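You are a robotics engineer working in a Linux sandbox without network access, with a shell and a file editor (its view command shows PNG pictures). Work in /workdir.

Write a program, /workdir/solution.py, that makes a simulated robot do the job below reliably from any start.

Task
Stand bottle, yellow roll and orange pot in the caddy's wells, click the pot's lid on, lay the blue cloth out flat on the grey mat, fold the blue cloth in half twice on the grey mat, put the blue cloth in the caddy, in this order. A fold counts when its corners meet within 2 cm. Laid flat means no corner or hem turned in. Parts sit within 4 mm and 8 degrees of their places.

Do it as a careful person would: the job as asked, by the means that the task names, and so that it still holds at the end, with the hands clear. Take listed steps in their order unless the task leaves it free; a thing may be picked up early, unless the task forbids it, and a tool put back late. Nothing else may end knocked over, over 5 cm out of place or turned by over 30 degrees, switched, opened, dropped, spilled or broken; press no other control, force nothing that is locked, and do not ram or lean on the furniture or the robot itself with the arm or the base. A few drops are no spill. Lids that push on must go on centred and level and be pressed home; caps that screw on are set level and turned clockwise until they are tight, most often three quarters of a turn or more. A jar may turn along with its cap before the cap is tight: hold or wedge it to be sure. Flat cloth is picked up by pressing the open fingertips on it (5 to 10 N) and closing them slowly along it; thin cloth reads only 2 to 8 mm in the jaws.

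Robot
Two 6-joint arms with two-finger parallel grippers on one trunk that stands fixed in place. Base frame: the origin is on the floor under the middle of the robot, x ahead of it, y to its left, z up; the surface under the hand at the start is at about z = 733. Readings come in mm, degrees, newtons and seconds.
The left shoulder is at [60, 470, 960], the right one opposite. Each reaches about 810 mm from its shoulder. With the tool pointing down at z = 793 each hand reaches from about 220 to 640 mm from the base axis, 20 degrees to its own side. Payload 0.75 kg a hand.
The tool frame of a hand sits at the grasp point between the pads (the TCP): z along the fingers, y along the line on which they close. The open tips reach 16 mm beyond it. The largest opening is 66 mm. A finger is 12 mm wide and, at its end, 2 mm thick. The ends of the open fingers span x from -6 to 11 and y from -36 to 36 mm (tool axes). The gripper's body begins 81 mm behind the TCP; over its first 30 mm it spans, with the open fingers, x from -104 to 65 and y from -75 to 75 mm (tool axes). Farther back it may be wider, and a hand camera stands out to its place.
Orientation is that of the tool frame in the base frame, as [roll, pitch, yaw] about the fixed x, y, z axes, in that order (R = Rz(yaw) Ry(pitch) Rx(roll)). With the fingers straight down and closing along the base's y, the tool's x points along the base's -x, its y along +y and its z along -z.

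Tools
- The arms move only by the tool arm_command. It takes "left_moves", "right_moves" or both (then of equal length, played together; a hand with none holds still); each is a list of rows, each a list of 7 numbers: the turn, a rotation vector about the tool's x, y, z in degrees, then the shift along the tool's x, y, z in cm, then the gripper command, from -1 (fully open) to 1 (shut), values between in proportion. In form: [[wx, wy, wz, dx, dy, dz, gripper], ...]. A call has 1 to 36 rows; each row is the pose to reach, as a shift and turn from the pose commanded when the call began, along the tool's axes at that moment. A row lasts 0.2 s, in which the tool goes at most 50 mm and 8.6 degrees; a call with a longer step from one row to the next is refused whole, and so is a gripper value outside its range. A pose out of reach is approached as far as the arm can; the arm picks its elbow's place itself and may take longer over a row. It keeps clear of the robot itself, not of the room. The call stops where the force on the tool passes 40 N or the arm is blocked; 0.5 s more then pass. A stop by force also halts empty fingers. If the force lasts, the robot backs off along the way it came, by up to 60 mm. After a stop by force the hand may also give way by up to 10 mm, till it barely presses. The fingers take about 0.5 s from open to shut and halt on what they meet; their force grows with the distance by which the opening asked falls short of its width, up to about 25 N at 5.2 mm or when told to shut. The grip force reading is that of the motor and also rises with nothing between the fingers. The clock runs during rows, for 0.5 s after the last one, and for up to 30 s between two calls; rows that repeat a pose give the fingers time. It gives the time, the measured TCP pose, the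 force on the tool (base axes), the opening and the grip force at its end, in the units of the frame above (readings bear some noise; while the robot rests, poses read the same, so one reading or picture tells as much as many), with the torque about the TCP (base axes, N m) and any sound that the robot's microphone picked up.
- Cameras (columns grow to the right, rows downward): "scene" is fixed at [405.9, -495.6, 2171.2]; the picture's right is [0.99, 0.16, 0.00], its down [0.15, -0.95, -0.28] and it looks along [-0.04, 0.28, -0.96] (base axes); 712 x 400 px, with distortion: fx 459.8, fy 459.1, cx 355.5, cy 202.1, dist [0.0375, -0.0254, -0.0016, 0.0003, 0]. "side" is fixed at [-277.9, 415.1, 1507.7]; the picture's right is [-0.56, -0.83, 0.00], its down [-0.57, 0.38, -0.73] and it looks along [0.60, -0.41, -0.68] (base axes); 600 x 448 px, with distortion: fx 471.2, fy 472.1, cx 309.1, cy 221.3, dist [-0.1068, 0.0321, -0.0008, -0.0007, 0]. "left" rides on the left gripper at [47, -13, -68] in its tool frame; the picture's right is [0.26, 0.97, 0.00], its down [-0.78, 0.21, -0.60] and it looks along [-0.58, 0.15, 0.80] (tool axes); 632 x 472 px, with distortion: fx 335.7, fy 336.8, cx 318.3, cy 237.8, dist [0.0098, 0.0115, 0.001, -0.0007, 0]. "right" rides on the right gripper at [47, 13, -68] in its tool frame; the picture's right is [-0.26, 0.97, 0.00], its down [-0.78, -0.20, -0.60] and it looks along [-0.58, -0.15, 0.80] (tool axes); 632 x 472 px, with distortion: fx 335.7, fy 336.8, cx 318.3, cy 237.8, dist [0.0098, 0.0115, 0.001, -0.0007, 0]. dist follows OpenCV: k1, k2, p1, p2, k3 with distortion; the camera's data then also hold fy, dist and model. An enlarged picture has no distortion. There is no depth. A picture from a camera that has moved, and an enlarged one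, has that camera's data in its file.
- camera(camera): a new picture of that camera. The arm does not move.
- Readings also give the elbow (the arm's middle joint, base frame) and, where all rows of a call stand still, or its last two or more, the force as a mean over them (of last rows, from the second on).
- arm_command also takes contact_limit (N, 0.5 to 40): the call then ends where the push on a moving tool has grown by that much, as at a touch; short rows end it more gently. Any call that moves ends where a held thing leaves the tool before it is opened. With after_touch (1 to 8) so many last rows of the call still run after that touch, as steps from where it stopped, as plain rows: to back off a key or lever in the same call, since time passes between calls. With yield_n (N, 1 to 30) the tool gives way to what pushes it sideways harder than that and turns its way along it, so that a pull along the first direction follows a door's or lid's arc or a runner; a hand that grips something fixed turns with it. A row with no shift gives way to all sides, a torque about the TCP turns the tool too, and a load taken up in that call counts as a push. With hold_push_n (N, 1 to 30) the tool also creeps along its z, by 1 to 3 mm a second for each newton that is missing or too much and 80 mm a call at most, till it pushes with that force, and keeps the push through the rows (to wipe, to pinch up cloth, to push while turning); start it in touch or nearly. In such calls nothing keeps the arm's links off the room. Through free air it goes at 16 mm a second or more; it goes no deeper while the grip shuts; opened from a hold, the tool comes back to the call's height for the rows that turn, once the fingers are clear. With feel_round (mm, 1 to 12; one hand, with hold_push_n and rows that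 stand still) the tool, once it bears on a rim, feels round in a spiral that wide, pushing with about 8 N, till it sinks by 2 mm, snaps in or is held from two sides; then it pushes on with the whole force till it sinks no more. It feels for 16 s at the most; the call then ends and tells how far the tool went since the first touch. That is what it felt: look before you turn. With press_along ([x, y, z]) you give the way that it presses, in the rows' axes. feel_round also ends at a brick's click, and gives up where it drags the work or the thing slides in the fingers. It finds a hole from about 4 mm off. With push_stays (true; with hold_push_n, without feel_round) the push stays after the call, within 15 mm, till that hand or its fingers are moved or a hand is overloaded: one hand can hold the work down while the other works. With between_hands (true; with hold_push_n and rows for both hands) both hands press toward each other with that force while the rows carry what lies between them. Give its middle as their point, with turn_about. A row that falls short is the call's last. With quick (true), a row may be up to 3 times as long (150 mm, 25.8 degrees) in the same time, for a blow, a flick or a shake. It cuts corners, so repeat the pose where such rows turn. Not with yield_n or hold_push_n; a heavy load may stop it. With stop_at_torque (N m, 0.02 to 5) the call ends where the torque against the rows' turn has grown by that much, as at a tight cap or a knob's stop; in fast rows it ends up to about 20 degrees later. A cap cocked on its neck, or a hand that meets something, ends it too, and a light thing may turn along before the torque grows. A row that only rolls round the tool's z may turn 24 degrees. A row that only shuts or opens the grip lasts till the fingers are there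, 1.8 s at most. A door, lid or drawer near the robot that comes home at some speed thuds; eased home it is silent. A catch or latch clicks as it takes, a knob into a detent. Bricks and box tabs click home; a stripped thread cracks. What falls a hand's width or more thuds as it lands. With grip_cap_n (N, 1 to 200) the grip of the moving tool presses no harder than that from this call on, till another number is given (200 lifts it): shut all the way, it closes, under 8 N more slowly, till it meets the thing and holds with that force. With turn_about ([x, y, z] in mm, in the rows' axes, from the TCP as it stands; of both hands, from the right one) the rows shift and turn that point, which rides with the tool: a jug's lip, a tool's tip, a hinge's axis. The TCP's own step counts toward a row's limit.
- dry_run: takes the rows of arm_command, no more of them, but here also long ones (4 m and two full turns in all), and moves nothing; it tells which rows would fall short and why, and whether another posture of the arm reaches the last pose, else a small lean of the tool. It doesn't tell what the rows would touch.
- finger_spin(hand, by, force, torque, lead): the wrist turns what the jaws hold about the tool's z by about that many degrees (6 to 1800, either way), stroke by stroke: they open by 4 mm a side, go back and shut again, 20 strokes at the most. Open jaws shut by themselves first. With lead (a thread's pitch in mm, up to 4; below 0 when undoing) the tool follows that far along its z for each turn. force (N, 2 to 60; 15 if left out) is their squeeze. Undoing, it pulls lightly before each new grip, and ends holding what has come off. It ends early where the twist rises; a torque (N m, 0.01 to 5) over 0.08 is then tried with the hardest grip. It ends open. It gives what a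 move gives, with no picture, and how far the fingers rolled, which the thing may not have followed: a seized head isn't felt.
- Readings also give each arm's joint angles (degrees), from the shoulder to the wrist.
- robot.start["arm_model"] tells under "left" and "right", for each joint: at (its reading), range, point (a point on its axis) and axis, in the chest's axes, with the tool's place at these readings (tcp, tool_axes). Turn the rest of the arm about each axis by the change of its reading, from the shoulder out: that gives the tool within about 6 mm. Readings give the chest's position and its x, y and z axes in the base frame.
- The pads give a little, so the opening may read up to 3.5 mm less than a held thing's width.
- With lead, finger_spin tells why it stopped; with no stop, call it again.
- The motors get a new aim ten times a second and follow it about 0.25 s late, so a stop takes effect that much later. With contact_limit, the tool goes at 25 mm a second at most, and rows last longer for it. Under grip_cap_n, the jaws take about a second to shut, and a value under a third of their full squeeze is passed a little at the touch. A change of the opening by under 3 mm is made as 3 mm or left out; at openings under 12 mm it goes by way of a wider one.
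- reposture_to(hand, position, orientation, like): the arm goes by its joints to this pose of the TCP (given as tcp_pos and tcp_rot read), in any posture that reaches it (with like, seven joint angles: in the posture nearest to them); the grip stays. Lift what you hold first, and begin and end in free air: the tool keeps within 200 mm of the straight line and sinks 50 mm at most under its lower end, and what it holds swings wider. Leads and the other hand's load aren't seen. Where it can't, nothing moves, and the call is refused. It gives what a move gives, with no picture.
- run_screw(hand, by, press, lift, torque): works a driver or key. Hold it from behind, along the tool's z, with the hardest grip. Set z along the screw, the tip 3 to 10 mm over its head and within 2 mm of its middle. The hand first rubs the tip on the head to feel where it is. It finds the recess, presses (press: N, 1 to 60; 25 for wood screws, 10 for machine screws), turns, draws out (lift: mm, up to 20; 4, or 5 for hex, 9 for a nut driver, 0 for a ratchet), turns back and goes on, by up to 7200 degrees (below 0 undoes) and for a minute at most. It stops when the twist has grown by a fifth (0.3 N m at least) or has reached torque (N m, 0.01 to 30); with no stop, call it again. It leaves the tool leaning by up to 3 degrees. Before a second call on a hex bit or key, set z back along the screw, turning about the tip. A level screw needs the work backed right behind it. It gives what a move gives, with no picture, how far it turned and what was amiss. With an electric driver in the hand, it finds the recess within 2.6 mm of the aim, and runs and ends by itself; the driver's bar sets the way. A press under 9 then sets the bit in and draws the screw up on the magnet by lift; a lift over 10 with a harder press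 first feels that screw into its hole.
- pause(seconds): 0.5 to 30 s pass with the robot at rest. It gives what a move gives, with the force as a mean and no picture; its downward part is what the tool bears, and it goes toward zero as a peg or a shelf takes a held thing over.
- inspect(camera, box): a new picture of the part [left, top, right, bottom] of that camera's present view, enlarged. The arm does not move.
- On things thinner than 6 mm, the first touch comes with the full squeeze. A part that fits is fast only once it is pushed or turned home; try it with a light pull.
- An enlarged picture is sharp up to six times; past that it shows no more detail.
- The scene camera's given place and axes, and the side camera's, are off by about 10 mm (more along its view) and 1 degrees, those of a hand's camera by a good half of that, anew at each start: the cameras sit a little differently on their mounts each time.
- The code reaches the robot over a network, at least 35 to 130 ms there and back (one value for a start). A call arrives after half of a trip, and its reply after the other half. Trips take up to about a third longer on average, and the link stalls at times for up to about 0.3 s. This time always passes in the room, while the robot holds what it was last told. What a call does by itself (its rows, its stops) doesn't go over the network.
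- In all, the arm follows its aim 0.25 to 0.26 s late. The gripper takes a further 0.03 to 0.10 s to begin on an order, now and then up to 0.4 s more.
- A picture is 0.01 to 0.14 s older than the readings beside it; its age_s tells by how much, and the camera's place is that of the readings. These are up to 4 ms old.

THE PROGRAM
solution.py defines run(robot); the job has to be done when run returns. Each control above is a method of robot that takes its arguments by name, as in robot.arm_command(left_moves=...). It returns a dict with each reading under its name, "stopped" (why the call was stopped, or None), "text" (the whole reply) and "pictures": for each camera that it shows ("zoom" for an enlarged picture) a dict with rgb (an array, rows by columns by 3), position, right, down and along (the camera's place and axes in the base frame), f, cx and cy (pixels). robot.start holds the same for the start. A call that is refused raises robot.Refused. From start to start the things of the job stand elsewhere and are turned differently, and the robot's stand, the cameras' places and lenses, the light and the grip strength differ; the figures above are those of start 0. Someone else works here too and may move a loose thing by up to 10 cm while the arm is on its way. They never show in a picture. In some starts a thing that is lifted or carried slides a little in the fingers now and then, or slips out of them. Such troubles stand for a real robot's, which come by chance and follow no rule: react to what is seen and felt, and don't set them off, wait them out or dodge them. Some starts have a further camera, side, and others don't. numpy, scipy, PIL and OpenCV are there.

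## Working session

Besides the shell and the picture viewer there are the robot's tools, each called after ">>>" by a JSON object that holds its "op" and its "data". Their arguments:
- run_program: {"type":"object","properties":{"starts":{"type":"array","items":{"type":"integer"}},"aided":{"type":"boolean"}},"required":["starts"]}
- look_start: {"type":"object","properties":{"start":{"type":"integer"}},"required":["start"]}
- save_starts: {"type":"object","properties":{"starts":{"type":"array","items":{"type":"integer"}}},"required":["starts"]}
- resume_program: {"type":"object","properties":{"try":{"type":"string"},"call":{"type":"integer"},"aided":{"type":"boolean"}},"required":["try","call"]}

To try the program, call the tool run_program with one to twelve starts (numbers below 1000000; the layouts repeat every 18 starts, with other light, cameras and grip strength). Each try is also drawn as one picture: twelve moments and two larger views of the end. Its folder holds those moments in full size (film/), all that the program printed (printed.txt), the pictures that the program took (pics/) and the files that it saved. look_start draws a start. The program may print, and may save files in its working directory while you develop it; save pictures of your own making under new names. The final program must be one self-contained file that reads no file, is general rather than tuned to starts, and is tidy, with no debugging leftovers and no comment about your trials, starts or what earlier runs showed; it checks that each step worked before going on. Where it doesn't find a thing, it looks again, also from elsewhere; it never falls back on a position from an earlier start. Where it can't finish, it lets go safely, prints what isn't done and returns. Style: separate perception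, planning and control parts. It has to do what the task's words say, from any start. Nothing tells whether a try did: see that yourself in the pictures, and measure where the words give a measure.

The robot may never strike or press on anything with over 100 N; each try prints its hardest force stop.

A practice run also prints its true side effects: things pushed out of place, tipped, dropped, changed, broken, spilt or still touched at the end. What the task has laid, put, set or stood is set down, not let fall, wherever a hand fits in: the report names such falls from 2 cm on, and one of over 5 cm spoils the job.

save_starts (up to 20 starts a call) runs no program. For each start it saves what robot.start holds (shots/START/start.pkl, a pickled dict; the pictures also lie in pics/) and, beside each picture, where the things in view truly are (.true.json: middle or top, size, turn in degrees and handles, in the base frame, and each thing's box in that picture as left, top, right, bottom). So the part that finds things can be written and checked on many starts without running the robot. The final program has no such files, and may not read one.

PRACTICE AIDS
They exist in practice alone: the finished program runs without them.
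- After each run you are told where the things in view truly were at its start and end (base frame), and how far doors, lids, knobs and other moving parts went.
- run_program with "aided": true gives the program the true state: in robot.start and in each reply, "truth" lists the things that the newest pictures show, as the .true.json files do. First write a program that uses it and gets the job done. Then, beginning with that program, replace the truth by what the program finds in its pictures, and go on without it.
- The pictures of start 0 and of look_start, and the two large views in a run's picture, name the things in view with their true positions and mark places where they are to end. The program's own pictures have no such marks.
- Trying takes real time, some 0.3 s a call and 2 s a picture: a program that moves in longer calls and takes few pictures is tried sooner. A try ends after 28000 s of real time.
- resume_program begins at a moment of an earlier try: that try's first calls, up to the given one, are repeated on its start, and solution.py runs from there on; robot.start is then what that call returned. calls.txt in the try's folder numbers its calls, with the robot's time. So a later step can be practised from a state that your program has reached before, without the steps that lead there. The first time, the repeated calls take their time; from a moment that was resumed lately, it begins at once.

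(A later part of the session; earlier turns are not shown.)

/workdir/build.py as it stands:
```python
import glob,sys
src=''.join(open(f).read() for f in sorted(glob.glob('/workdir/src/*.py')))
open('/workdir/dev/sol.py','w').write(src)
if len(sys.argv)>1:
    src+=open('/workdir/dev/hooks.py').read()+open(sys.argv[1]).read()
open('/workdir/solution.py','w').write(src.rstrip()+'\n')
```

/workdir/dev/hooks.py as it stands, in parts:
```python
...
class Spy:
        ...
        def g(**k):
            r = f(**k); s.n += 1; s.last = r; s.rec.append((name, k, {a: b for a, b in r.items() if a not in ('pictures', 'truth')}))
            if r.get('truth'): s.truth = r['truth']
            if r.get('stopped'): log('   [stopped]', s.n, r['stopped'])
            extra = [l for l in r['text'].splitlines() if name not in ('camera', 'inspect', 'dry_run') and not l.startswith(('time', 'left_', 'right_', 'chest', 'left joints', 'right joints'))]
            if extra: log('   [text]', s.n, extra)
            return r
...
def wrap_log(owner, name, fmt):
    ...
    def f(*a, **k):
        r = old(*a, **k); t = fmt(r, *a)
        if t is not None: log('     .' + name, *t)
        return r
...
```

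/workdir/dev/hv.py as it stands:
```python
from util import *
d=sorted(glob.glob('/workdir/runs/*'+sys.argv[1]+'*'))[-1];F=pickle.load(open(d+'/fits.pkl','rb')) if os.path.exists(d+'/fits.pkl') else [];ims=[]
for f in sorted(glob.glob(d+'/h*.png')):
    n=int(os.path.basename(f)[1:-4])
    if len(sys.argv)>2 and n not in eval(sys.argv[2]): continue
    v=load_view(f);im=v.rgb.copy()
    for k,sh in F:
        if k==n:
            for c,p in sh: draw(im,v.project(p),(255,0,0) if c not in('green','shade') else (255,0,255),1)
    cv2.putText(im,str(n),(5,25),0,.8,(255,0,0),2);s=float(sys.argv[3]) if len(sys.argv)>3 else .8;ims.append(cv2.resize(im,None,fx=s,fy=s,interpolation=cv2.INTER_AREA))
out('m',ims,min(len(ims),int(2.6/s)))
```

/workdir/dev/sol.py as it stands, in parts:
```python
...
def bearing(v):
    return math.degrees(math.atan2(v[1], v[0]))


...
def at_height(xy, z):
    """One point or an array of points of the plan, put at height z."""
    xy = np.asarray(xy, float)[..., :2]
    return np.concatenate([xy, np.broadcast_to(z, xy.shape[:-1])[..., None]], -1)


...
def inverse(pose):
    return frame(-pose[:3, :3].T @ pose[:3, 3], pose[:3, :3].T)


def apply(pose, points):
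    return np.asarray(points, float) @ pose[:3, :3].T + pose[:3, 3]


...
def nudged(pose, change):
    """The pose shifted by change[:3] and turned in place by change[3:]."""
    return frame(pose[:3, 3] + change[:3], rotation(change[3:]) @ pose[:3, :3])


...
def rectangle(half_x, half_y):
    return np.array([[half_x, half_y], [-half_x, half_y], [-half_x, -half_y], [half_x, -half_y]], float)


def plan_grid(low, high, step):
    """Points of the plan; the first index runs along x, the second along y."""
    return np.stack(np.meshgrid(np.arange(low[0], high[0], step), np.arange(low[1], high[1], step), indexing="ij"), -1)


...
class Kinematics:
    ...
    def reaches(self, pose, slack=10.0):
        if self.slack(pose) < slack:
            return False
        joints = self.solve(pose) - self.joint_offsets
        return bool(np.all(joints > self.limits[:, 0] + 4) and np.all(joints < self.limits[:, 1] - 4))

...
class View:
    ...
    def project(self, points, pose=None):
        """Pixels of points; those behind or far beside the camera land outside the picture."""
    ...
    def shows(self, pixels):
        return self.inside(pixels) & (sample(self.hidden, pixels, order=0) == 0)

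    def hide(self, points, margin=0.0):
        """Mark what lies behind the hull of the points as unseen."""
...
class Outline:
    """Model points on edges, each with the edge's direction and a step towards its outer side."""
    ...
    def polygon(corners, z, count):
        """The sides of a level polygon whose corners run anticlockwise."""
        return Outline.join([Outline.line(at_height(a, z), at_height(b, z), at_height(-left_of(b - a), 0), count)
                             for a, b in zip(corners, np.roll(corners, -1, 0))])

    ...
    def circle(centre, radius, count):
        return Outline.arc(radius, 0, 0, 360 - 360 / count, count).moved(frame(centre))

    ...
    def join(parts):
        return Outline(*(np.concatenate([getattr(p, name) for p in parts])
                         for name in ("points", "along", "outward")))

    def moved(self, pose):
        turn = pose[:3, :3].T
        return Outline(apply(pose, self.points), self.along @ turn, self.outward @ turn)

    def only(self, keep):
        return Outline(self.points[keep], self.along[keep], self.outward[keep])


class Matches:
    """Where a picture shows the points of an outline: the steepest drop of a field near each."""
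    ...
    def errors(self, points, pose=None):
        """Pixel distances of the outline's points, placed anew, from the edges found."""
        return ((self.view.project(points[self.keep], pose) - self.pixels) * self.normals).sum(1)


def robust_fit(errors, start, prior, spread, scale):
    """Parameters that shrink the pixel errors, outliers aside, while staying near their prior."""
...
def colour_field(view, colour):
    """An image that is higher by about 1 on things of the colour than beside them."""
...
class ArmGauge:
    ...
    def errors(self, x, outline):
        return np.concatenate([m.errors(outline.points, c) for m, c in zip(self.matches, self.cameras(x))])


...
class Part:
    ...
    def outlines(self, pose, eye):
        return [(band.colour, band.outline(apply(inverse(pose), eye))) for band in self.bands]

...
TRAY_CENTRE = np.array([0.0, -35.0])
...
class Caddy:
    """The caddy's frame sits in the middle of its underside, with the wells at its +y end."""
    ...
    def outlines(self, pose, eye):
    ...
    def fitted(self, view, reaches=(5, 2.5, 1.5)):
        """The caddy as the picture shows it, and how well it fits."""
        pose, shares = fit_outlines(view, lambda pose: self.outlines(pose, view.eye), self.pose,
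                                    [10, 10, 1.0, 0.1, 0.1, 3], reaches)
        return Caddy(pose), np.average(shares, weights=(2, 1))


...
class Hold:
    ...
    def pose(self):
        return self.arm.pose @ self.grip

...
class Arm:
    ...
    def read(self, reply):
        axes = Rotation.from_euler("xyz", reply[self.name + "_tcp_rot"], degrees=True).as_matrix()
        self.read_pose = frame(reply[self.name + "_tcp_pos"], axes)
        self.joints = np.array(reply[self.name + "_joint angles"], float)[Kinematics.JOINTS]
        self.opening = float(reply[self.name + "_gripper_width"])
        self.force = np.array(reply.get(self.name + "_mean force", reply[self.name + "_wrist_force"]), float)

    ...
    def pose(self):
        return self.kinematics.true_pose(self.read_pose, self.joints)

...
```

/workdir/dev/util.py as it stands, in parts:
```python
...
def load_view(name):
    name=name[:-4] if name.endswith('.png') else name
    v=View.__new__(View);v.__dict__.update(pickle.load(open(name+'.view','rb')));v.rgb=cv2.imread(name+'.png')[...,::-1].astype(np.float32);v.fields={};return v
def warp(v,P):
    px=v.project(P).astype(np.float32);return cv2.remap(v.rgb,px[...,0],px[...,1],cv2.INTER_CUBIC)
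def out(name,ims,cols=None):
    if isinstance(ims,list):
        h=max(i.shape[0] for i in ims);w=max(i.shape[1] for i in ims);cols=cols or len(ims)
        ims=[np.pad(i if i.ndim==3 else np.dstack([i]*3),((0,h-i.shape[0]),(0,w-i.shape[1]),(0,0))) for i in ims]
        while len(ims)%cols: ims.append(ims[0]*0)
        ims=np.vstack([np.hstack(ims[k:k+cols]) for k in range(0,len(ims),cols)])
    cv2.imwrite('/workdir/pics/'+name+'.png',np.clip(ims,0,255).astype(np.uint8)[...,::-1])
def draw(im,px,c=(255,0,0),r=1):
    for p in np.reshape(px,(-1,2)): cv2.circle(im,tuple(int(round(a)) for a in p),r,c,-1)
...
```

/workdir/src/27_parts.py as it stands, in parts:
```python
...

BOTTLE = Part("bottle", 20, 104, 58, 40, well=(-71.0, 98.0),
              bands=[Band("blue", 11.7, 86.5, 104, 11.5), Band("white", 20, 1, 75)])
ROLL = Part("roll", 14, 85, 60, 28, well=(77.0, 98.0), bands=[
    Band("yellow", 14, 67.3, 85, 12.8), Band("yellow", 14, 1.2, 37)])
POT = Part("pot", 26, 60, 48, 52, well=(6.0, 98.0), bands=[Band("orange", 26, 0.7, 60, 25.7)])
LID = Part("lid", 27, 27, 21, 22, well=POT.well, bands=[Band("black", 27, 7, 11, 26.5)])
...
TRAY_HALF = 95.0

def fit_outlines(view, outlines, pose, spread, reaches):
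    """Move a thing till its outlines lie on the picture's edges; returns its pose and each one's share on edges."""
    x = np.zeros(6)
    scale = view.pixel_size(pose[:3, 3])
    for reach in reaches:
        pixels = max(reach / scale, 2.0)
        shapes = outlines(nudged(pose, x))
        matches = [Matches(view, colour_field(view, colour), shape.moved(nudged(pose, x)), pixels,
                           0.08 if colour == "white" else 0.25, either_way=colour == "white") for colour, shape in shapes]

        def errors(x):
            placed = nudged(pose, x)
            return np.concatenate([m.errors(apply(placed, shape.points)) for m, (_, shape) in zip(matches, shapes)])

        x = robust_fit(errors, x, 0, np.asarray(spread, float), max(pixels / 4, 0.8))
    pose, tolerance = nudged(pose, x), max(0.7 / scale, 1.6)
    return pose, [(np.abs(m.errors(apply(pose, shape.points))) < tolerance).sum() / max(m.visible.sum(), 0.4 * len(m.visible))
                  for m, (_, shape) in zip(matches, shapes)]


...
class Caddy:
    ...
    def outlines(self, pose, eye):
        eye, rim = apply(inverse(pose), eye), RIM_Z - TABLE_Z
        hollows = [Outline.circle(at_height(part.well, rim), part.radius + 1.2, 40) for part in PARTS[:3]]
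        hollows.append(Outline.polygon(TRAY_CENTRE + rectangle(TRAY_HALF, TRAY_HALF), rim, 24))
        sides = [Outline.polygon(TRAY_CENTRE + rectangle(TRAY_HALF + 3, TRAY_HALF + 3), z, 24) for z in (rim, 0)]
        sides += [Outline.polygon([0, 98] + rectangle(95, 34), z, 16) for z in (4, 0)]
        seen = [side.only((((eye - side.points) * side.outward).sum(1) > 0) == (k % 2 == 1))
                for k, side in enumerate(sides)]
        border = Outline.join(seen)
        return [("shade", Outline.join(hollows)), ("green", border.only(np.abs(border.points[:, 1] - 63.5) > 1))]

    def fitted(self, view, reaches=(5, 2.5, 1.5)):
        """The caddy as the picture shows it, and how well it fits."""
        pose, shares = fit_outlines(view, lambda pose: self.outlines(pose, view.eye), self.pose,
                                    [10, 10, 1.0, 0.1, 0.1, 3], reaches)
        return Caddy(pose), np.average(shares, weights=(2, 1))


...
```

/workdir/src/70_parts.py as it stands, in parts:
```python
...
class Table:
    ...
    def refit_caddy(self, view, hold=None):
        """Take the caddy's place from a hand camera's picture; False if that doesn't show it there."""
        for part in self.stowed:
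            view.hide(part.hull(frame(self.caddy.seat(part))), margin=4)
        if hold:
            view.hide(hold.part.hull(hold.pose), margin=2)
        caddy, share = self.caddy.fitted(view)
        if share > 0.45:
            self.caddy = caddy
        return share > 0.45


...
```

View /workdir/pics/m.png

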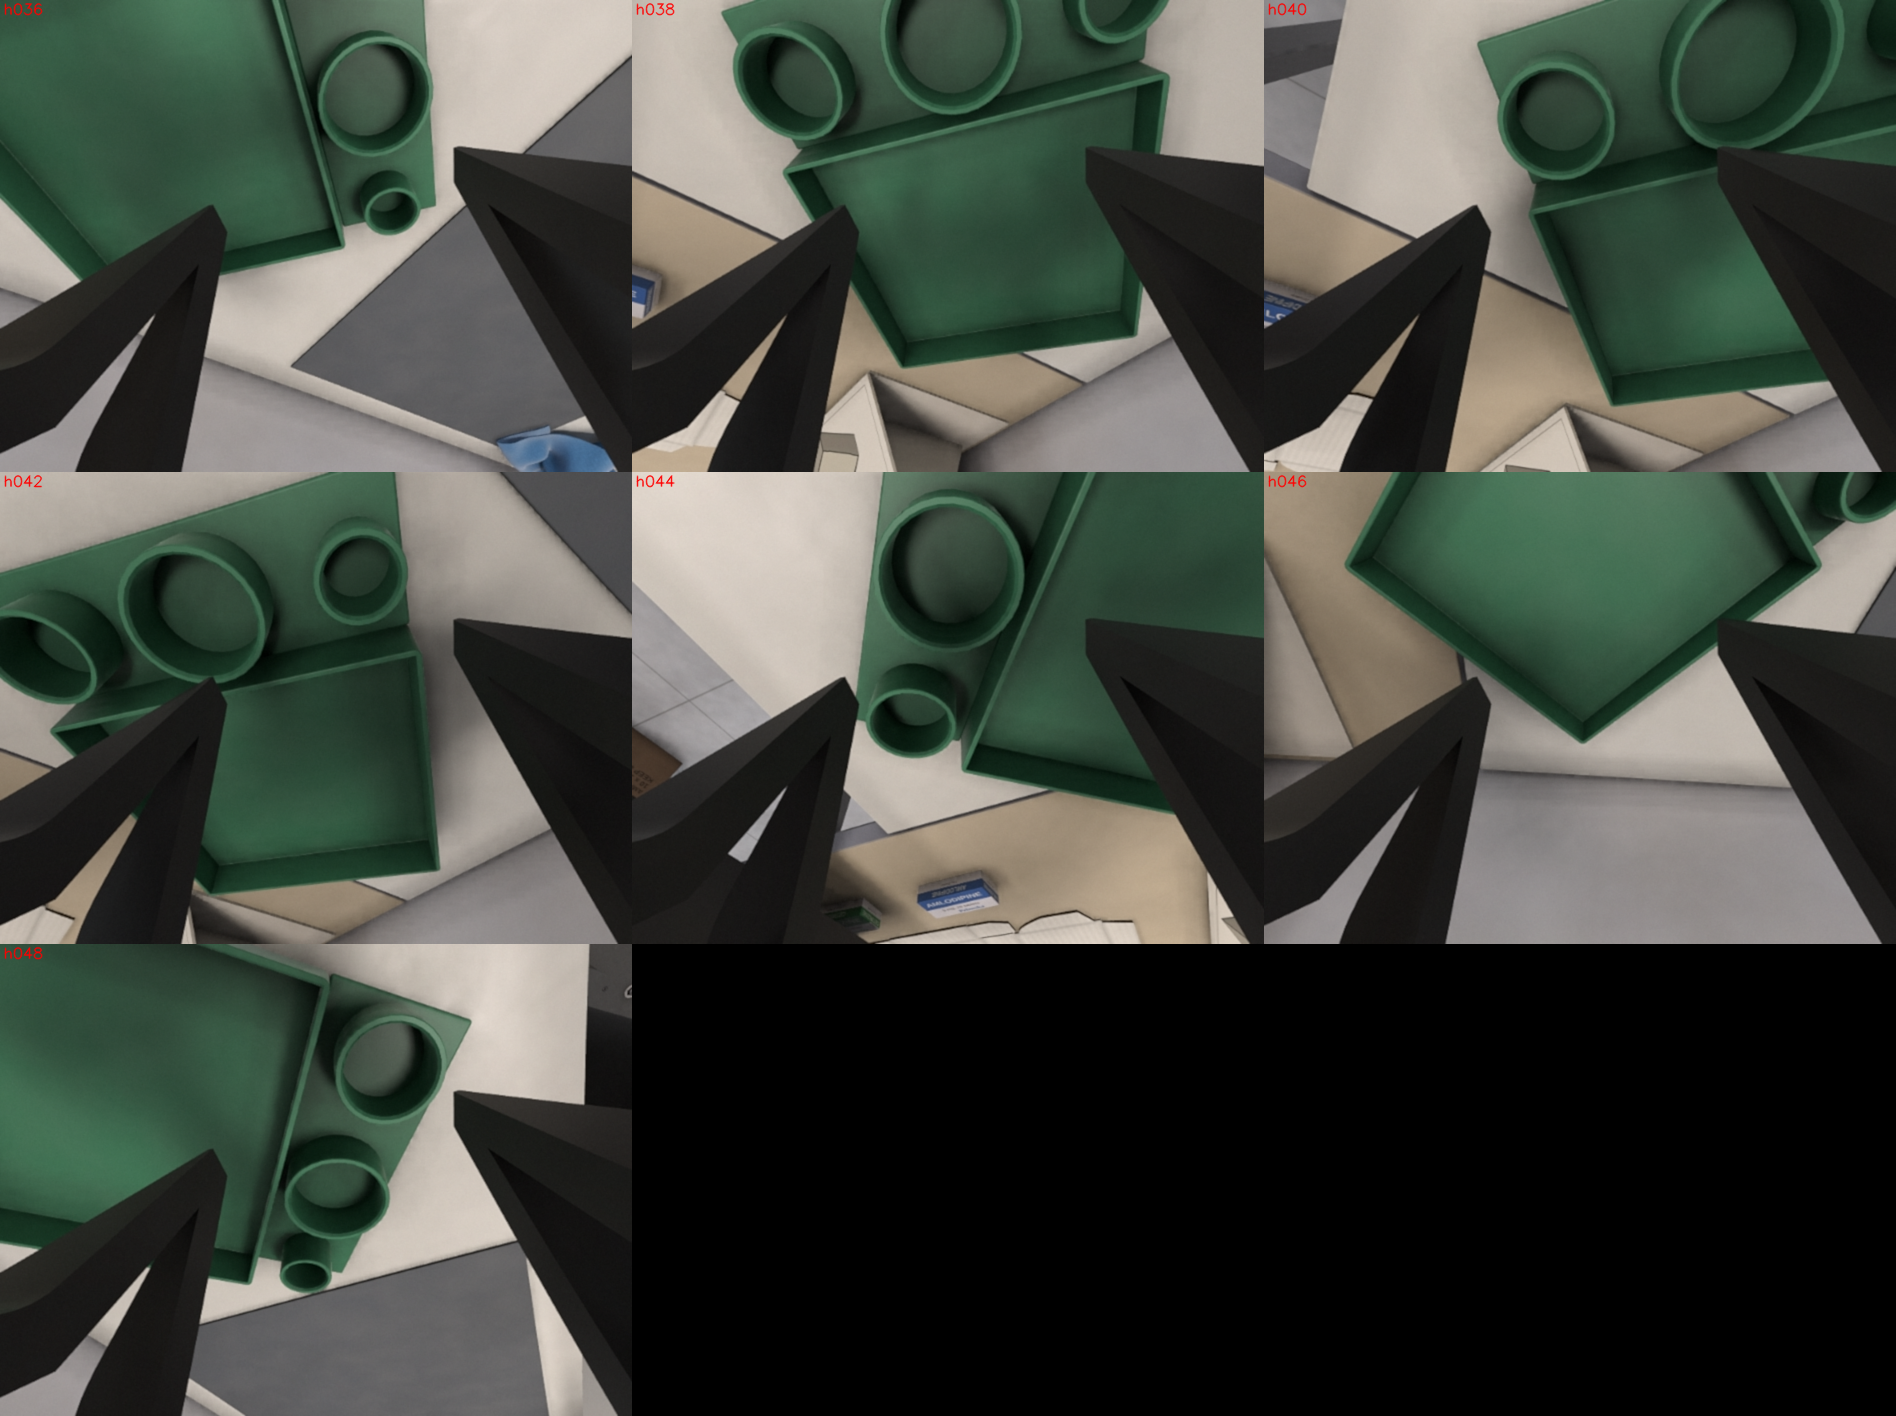

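```bash
cd /workdir && cat > dev/t4.py <<'E'
from util import *
d='/workdir/runs/019_start1/';V=[load_view(f) for f in sorted(glob.glob(d+'h*.png'))];C=pickle.load(open(d+'caddy.pkl','rb'))
P=plan_grid((-115,-150),(115,150),0.35)
ims=[]
for v in V[:]:
    c,s=Caddy(C).fitted(v);print(c.pose[:3,3],bearing(c.pose[:2,0]),s)
    im=warp(v,apply(c.pose,at_height(P,30)))*1.8
    for col,sh in c.outlines(c.pose,v.eye)[:1]:
        q=(sh.points[:,:2]-[-115,-150])/0.35;draw(im,q[:,::-1],(255,0,255),1)
    ims.append(im[:,500:])
out('m',ims[:6],6)
E
python3 dev/t4.py
```

```text
[ 466.3 -334.4  730.9] 49.948786981874136 0.6916195856873824
[ 466.8 -335.8  729.9] 49.88347067232256 0.8173160173160173
[ 466.4 -336.3  730.2] 49.94440794332181 0.769510582010582
[ 466.5 -335.8  729.3] 49.64982830319111 0.7504634779384501
[ 465.3 -336.4  730.1] 50.03772368702353 0.6964975845410627
[ 467.7 -334.6  729.7] 49.99474047038737 0.8306878306878307
[ 465.7 -334.7  731.7] 50.01519486001812 0.6164502164502165
```

View /workdir/pics/m.png

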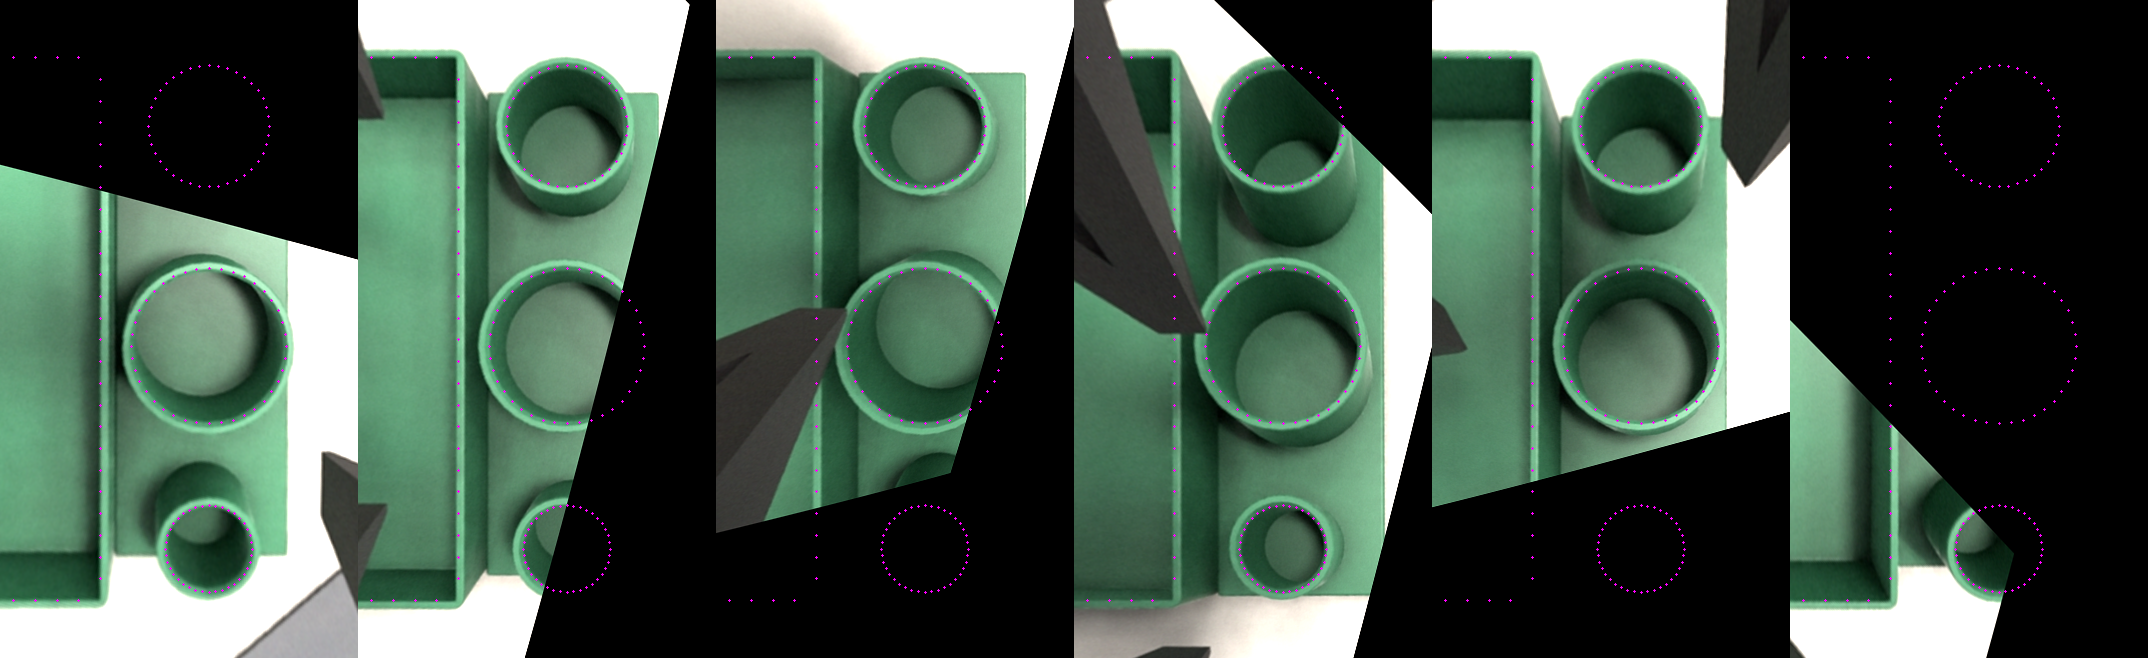

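```bash
cd /workdir && cat > dev/t4.py <<'E'
from util import *
d='/workdir/runs/019_start1/';V=[load_view(f) for f in sorted(glob.glob(d+'h*.png'))];C=pickle.load(open(d+'caddy.pkl','rb'))
g0=np.array([-71,77,6,98,21.2,15.2,27.2,95,132,95,98,4,30,98,98.])
def outl(g,eye):
    rim=g[12]
    H=[Outline.circle([g[k],[g[3],g[13],g[14]][k],rim],g[4+k],40) for k in range(3)]+[Outline.polygon(TRAY_CENTRE+rectangle(g[9],g[9]),rim,24)]
    S=[Outline.polygon(TRAY_CENTRE+rectangle(g[10],g[10]),z,24) for z in (rim,0)]+[Outline.polygon(np.array([[g[7],g[8]],[-g[7],g[8]],[-g[7],63],[g[7],63]]),z,16) for z in (g[11],0)]
    return Outline.join(H),S
Ps=[Caddy(C).fitted(v)[0].pose for v in V]
keeps=[]
for v,P in zip(V,Ps):
    e=apply(inverse(P),v.eye);H,S=outl(g0,e)
    keeps.append(np.concatenate([((((e-s.points)*s.outward).sum(1)>0)==(k%2==1))&(np.abs(s.points[:,1]-63)>1) for k,s in enumerate(S)]))
def shapes(g,k):
    H,S=outl(g,None);return H,Outline.join(S).only(keeps[k])
x=np.zeros(len(g0)+6*len(V))
for reach in (8,4,2.5,2.5):
    M=[]
    for k,v in enumerate(V):
        P=nudged(Ps[k],x[len(g0)+6*k:][:6]);H,S=shapes(g0+x[:len(g0)],k)
        M.append((Matches(v,colour_field(v,'shade'),H.moved(P),reach,.25),Matches(v,colour_field(v,'green'),S.moved(P),reach,.25)))
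    def err(x):
        r=[]
        for k in range(len(V)):
            P=nudged(Ps[k],x[len(g0)+6*k:][:6]);H,S=shapes(g0+x[:len(g0)],k)
            r+=[M[k][0].errors(apply(P,H.points)),M[k][1].errors(apply(P,S.points))]
        return np.concatenate(r)
    sp=np.concatenate([np.full(len(g0),5.),np.tile([5,5,5,1,1,1],len(V))]);sp[12]=.01
    x=robust_fit(err,x,0,sp,reach/4);print(np.round(g0+x[:len(g0)],2).tolist(),np.median(np.abs(err(x))))
np.set_printoptions(precision=2);print(x[len(g0):].reshape(-1,6))
E
python3 dev/t4.py
```

```text
[-70.62, 76.34, 5.64, 98.17, 20.77, 14.71, 26.76, 96.87, 132.39, 95.01, 97.17, 4.89, 30.0, 97.99, 98.33] 0.4812340133365588
[-70.39, 76.35, 5.74, 98.07, 20.57, 14.49, 26.76, 96.92, 132.45, 95.05, 97.27, 5.03, 30.0, 98.01, 98.46] 0.353359692891149
[-70.5, 76.4, 5.72, 98.06, 20.46, 14.48, 26.75, 97.04, 132.57, 95.09, 97.4, 4.94, 30.0, 98.09, 98.49] 0.2972771255815636
[-70.49, 76.36, 5.7, 98.01, 20.43, 14.48, 26.71, 97.02, 132.55, 95.06, 97.38, 4.92, 30.0, 98.06, 98.4] 0.28413483345535046
[[ 0.26 -0.38  0.56 -0.3  -0.37 -0.08]
 [ 0.4  -0.25  0.24  0.15  0.02 -0.08]
 [ 0.28 -0.36  0.44  0.38 -0.14 -0.02]
 [ 0.57  0.09  0.01  0.1  -0.05  0.17]
 [ 0.82  0.1   1.18 -0.07 -0.61 -0.08]
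 [ 0.39  0.5  -0.34 -0.6  -0.35 -0.37]
 [ 0.69  0.4  -0.97 -0.32 -0.25  0.09]]
```

```bash
cd /workdir && python3 - <<'E'
import re
p='src/27_parts.py';s=open(p).read()
s=s.replace("well=(-71.0, 98.0)","well=(-70.5, 98.0)").replace("well=(77.0, 98.0)","well=(76.4, 98.0)").replace("well=(6.0, 98.0)","well=(5.7, 98.2)")
s=s.replace("def fit_outlines(view, outlines, pose, spread, reaches):","def fit_outlines(view, outlines, pose, spread, reaches, least_seen=0.4):")
s=s.replace("""    return pose, [(np.abs(m.errors(apply(pose, shape.points))) < tolerance).sum() / max(m.visible.sum(), 0.4 * len(m.visible))
                  for m, (_, shape) in zip(matches, shapes)]""","""    return pose, [(np.abs(m.errors(apply(pose, shape.points))) < tolerance).sum()
                  / max(m.visible.sum(), least_seen * len(m.visible)) for m, (_, shape) in zip(matches, shapes)]""")
s=s.replace("part.radius + 1.2, 40)","part.radius + 0.55, 60)").replace("rectangle(TRAY_HALF + 3, TRAY_HALF + 3)","rectangle(TRAY_HALF + 2.4, TRAY_HALF + 2.4)")
s=s.replace("[0, 98] + rectangle(95, 34), z, 16) for z in (4, 0)]","[0, 98] + rectangle(97, 34.6), z, 20) for z in (4.9, 0)]")
s=s.replace("""    def fitted(self, view, reaches=(5, 2.5, 1.5)):
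        \"\"\"The caddy as the picture shows it, and how well it fits.\"\"\"
        pose, shares = fit_outlines(view, lambda pose: self.outlines(pose, view.eye), self.pose,
                                    [10, 10, 1.0, 0.1, 0.1, 3], reaches)
        return Caddy(pose), np.average(shares, weights=(2, 1))""","""    def fitted(self, view, reaches=(5, 2.5, 1.5), least_seen=0.4):
        \"\"\"The caddy as the picture shows it, and how well it fits.\"\"\"
        pose, shares = fit_outlines(view, lambda pose: self.outlines(pose, view.eye), self.pose,
                                    [reaches[0], reaches[0], 0.7, 0.1, 0.1, reaches[0] / 8], reaches, least_seen)
        return Caddy(pose), np.mean(shares)""")
open(p,'w').write(s)
E
python3 build.py; cat > dev/t5.py <<'E'
from util import *
d='/workdir/runs/018_start1/';C=pickle.load(open('/workdir/runs/019_start1/caddy.pkl','rb'));F=pickle.load(open(d+'fits.pkl','rb'))
ims=[]
for f in sorted(glob.glob(d+'h*.png'))[-6:]:
    v=load_view(f);n=int(f[-7:-4])
    pts=np.concatenate([p for k,sh in F if k==n for c,p in sh if c in('blue','white')]);v.hide(pts,2)
    c,s=Caddy(C).fitted(v,least_seen=.12);print(n,c.pose[:3,3],bearing(c.pose[:2,0]),s,fit_outlines(v,lambda p:c.outlines(p,v.eye),c.pose,[1]*6,(1.5,),.12)[1])
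    im=v.rgb.copy()
    for col,sh in c.outlines(c.pose,v.eye):
        px=v.project(apply(c.pose,sh.points));draw(im,px[v.shows(px)],(255,0,255) if col=='shade' else (255,0,0))
    ims.append(im)
out('m',ims,3)
E
python3 dev/t5.py
```

```text
141 [ 466.8 -335.2  730.7] 49.42533931162428 0.4717024717024717 [np.float64(0.7777777777777778), np.float64(0.5341880341880342)]
143 [ 466.3 -334.7  730.3] 49.79271609363115 0.7765700483091788 [np.float64(0.9259259259259259), np.float64(0.6086956521739131)]
145 [ 465.4 -334.5  731.6] 49.61259056379626 0.7297033567525371 [np.float64(0.8852459016393442), np.float64(0.7380952380952381)]
147 [ 466.4 -334.8  730.8] 49.85741178110221 0.8163461538461538 [np.float64(0.8269230769230769), np.float64(0.825)]
149 [ 466.8 -334.7  730.9] 50.3204888812522 0.7756165776760742 [np.float64(0.6038647342995169), np.float64(0.9473684210526315)]
150 [ 466.7 -334.8  731. ] 50.28781084351551 0.7756165776760742 [np.float64(0.6038647342995169), np.float64(0.9473684210526315)]
```

View /workdir/pics/m.png

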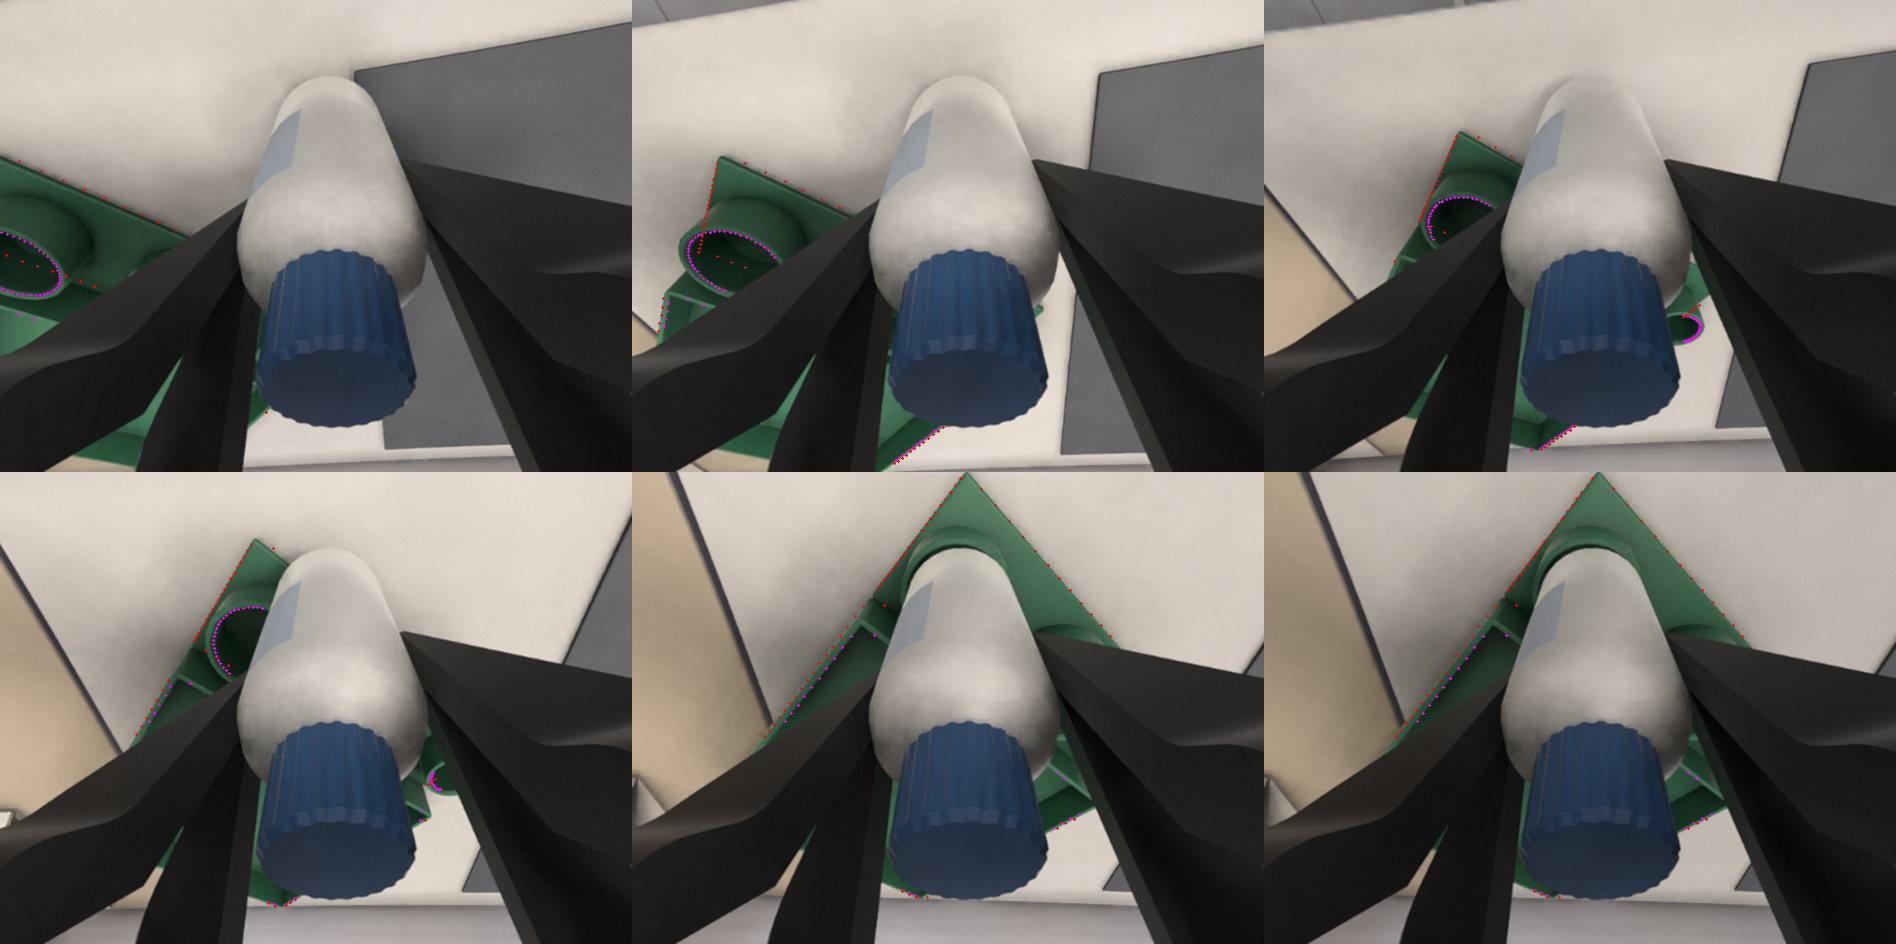

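```bash
cd /workdir && python3 - <<'E'
p='src/70_parts.py';s=open(p).read()
s=s.replace("caddy, share = self.caddy.fitted(view)","caddy, share = self.caddy.fitted(view, least_seen=0.12)")
s=s.replace("""        if share > 0.45:
            self.caddy = caddy
        return share > 0.45""","""        if share > 0.4:
            self.caddy = caddy
        return share > 0.4""")
open(p,'w').write(s)
p='dev/hooks.py';s=open(p).read()
s=s.replace("t = fmt(r, *a)","t = fmt(r, *a)")
open(p,'w').write(s)
E
python3 build.py dev/e10.py
```

```text
(no output)
```

>>> {"op": "run_program", "data": {"starts": [0,2,3], "aided": true}}

```text
start 0: the program ran to its end; ended at 186 s after 152 calls; force stops 0; side effects: none; picture: runs/020_start0/film.png
truly, at the start (base frame, mm): caddy middle [440.0, -356.0, 745.0], turned -39.0 degrees; small cleaner bottle middle [367.0, 453.0, 782.0], turned 39.0 degrees; bag roll middle [440.0, 281.0, 772.0], turned -80.0 degrees; shard pot middle [304.0, 262.0, 760.0], turned 79.0 degrees; shard pot lid middle [317.0, 370.0, 743.0], turned 5.0 degrees; blue cloth middle [590.0, 281.0, 747.0], its own corners [[586.0, 360.0, 731.0], [590.0, 276.0, 731.0], [605.0, 131.0, 734.0], [511.0, 255.0, 731.0]], 25% lying open; grey mat top [425.0, 29.0, 733.0], turned -90.0 degrees; caddy top [418.0, -383.0, 734.0], turned -39.0 degrees
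truly, at the end (base frame, mm): caddy middle [440.0, -356.0, 745.0], turned -39.0 degrees; small cleaner bottle middle [326.0, 0.0, 785.0], turned 32.0 degrees; bag roll middle [440.0, 281.0, 772.0], turned -80.0 degrees; shard pot middle [304.0, 262.0, 760.0], turned 79.0 degrees; shard pot lid middle [317.0, 370.0, 743.0], turned 5.0 degrees; blue cloth middle [590.0, 281.0, 747.0], its own corners [[586.0, 360.0, 731.0], [590.0, 276.0, 731.0], [605.0, 131.0, 734.0], [511.0, 255.0, 731.0]], 25% lying open; grey mat top [425.0, 29.0, 733.0], turned -90.0 degrees; caddy top [418.0, -383.0, 734.0], turned -39.0 degrees; blue tablet carton middle [218.0, -555.0, 738.0], turned 3.0 degrees

start 2: the program ran to its end; ended at 263 s after 273 calls; force stops 0; side effects: none; picture: runs/020_start2/film.png
truly, at the start (base frame, mm): caddy middle [476.0, -285.0, 745.0], turned 93.0 degrees; small cleaner bottle middle [351.0, 305.0, 782.0], turned 11.0 degrees; bag roll middle [495.0, 275.0, 772.0], turned 150.0 degrees; shard pot middle [299.0, 460.0, 760.0], turned 9.0 degrees; shard pot lid middle [477.0, 379.0, 743.0], turned 96.0 degrees; blue cloth middle [643.0, 373.0, 747.0], its own corners [[682.0, 446.0, 731.0], [636.0, 381.0, 731.0], [554.0, 298.0, 731.0], [687.0, 349.0, 731.0]], 20% lying open; grey mat top [475.0, 29.0, 733.0], turned -90.0 degrees; caddy top [511.0, -283.0, 734.0], turned 93.0 degrees
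truly, at the end (base frame, mm): caddy middle [477.0, -284.0, 745.0], turned 92.0 degrees; small cleaner bottle middle [383.0, -359.0, 786.0], turned 51.0 degrees; bag roll middle [376.0, -211.0, 776.0], turned 84.0 degrees; shard pot middle [349.0, 427.0, 755.0], turned -61.0 degrees; shard pot lid middle [477.0, 379.0, 743.0], turned 96.0 degrees; blue cloth middle [643.0, 373.0, 747.0], its own corners [[682.0, 446.0, 731.0], [636.0, 381.0, 731.0], [554.0, 298.0, 731.0], [687.0, 349.0, 731.0]], 20% lying open; grey mat top [475.0, 29.0, 733.0], turned -90.0 degrees; caddy top [512.0, -283.0, 734.0], turned 92.0 degrees
truly, parts that move: white order box left back ear turns from 90 (shut) to 0 (open) degrees: 0 at the start, 0 to 0 on the way, 0 at the end; white order box left lid wing turns from 90 (shut) to 0 (open) degrees: 0 at the start, 0 to 0 on the way, 0 at the end; white order box left side turns from 90 (shut) to 0 (open) degrees: 0 at the start, 0 to 0 on the way, 0 at the end; white order box left front ear turns from 90 (shut) to 0 (open) degrees: -0 at the start, -0 to -0 on the way, -0 at the end; white order box lid turns from 90 (shut) to 0 (open) degrees: -0 at the start, -0 to -0 on the way, -0 at the end; white order box back wall turns from 90 (shut) to 0 (open) degrees: -0 at the start, -0 to -0 on the way, -0 at the end

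start 3: the program ran to its end; ended at 404 s after 432 calls; force stops 0; side effects: sk lid is still touched; picture: runs/020_start3/film.png
truly, at the start (base frame, mm): caddy middle [462.0, -341.0, 745.0], turned -133.0 degrees; small cleaner bottle middle [471.0, 261.0, 782.0], turned -78.0 degrees; bag roll middle [298.0, 237.0, 772.0], turned 122.0 degrees; shard pot middle [369.0, 391.0, 760.0], turned -113.0 degrees; shard pot lid middle [316.0, 305.0, 743.0], turned 77.0 degrees; blue cloth middle [629.0, 347.0, 747.0], its own corners [[653.0, 430.0, 731.0], [608.0, 376.0, 731.0], [589.0, 213.0, 734.0], [548.0, 328.0, 731.0]], 23% lying open; grey mat top [475.0, 29.0, 733.0], turned -90.0 degrees; caddy top [437.0, -317.0, 734.0], turned -133.0 degrees
truly, at the end (base frame, mm): caddy middle [465.0, -341.0, 745.0], turned -133.0 degrees; small cleaner bottle middle [586.0, -354.0, 786.0], turned 43.0 degrees; bag roll middle [485.0, -463.0, 776.0], turned -173.0 degrees; shard pot middle [532.0, -412.0, 764.0], turned -69.0 degrees; shard pot lid middle [152.0, -223.0, 996.0], turned 126.0 degrees; blue cloth middle [629.0, 347.0, 747.0], its own corners [[653.0, 430.0, 731.0], [608.0, 376.0, 731.0], [589.0, 213.0, 734.0], [548.0, 328.0, 731.0]], 23% lying open; grey mat top [475.0, 29.0, 733.0], turned -90.0 degrees; caddy top [439.0, -317.0, 734.0], turned -133.0 degrees; blue tablet carton middle [268.0, -555.0, 738.0], turned 3.0 degrees
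truly, parts that move: white order box left lid wing turns from 90 (shut) to 0 (open) degrees: 0 at the start, 0 to 0 on the way, 0 at the end; white order box left back ear turns from 90 (shut) to 0 (open) degrees: 0 at the start, 0 to 0 on the way, 0 at the end; white order box left side turns from 90 (shut) to 0 (open) degrees: 0 at the start, 0 to 0 on the way, 0 at the end; white order box left front ear turns from 90 (shut) to 0 (open) degrees: -0 at the start, -0 to -0 on the way, -0 at the end; white order box lid turns from 90 (shut) to 0 (open) degrees: -0 at the start, -0 to -0 on the way, -0 at the end; white order box lid flap turns from 90 (shut) to 0 (open) degrees: 0 at the start, 0 to 0 on the way, 0 at the end
```

```bash
cd /workdir; for d in $(ls -d runs/* | tail -3); do echo $d; grep -v "\.find_\|\.fitted" $d/log.txt | cut -c1-200 | tail -30; tail -3 $d/printed.txt; done
```

```text
runs/020_start0
saved state at call 30 real 44
35 the bottle is no longer where it was; looking again
43 the bottle is no longer where it was; looking again
52 the bottle is no longer where it was; looking again
58 the bottle is no longer where it was; looking again
109 the bottle is no longer where it was; looking again
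118 the bottle is no longer where it was; looking again
130 the bottle is no longer where it was; looking again
139 the bottle is no longer where it was; looking again
151 the bottle is no longer where it was; looking again
FAIL the bottle could not be put in its place
saved stowed at call 152 real 210
runs/020_start2
saved state at call 30 real 44
74 the bottle is no longer where it was; looking again
113 in bottle [-0.8 -0.3 16.6] [ 0.2 -0.2  0. ]
114 home bottle [ 0.8  0.6 -1.1] [-1.5 -0.8  9.7] 
118 seen [ 0.  -1.  -3.3] 1.4206443286019392 [np.float64(0.9166666666666666), np.float64(0.9032258064516129)] 
bottle done 118 137
189 in roll [ 2.7  1.7 20.2] [ 0.2 -0.6  1.6]
190 home roll [ 3.2  2.6 -0. ] [ 0.2 -0.2  2.7] 
194 seen [ 4.3 -1.3  3.8] 4.036515448152488 [np.float64(0.8541666666666666), np.float64(0.3125)] 
roll done 194 253
218 the pot slid in the fingers and was set down; looking again
FAIL the pot could not be put in its place
saved stowed at call 273 real 353
runs/020_start3
saved state at call 30 real 43
107 in bottle [ 2.9  1.3 25.3] [-3.5 -1.1  6.4]
110 in bottle [ 2.   1.3 24. ] [-0.9 -0.6  2.5]
130 in bottle [ 0.8  0.8 19.2] [-0.8 -0.1 -0.1]
131 home bottle [ 2.2  1.7 -0.2] [-0.  -0.5  2.5] 
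135 seen [ 2.9  0.8 -2.9] 1.3001349859994358 [np.float64(1.0), np.float64(0.8548387096774194)] 
bottle done 135 157
225 in roll [ 5.4  1.1 26.6] [-2.4  0.1  9.7]
254 in roll [ 0.3  0.4 16.5] [0.4 0.1 1. ]
255 home roll [0.7 0.5 1.3] [-3.4 -1.  11.2] 
259 seen [ 0.5 -0.8  3.2] 0.8705890113937983 [np.float64(0.875), np.float64(0.4166666666666667)] 
roll done 259 335
349 in pot [ 0.3  0.9 16.8] [-0.7  0.5  0.9]
350 home pot [ 0.9  1.2 -0.2] [-1.3  0.8  7.1] 
354 seen [9.9 5.3 0.8] 11.72726036634892 [np.float64(0.7631578947368421)] 
pot done 354 443
FAIL the caddy is not where it was
saved stowed at call 432 real 527
```

```bash
cd /workdir && grep "\.find_\|\.fitted" runs/020_start0/log.txt | head -12; python3 dev/hv.py 020_start0 "[35,43,52,109,118,130]" .8
```

```text
     .find_part 35 NOT SEEN
     .find_part 41 bottle [374.2 459.5 729.3]
     .find_part 43 NOT SEEN
     .find_part 49 bottle [374.  459.8 729.2]
     .find_part 52 NOT SEEN
     .find_part 58 NOT SEEN
     .find_part 64 bottle [374.1 459.6 729.3]
     .find_part 67 bottle [373.9 459.  729.3]
     .find_held 73 bottle foot [371.9 458.8 743.3] pads [-2.6 -0.  58.9] tilt 0.7
     .find_part 106 bottle [334.6   4.5 732.7]
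     .find_part 109 NOT SEEN
     .find_part 115 bottle [334.4   4.5 732.6]
```

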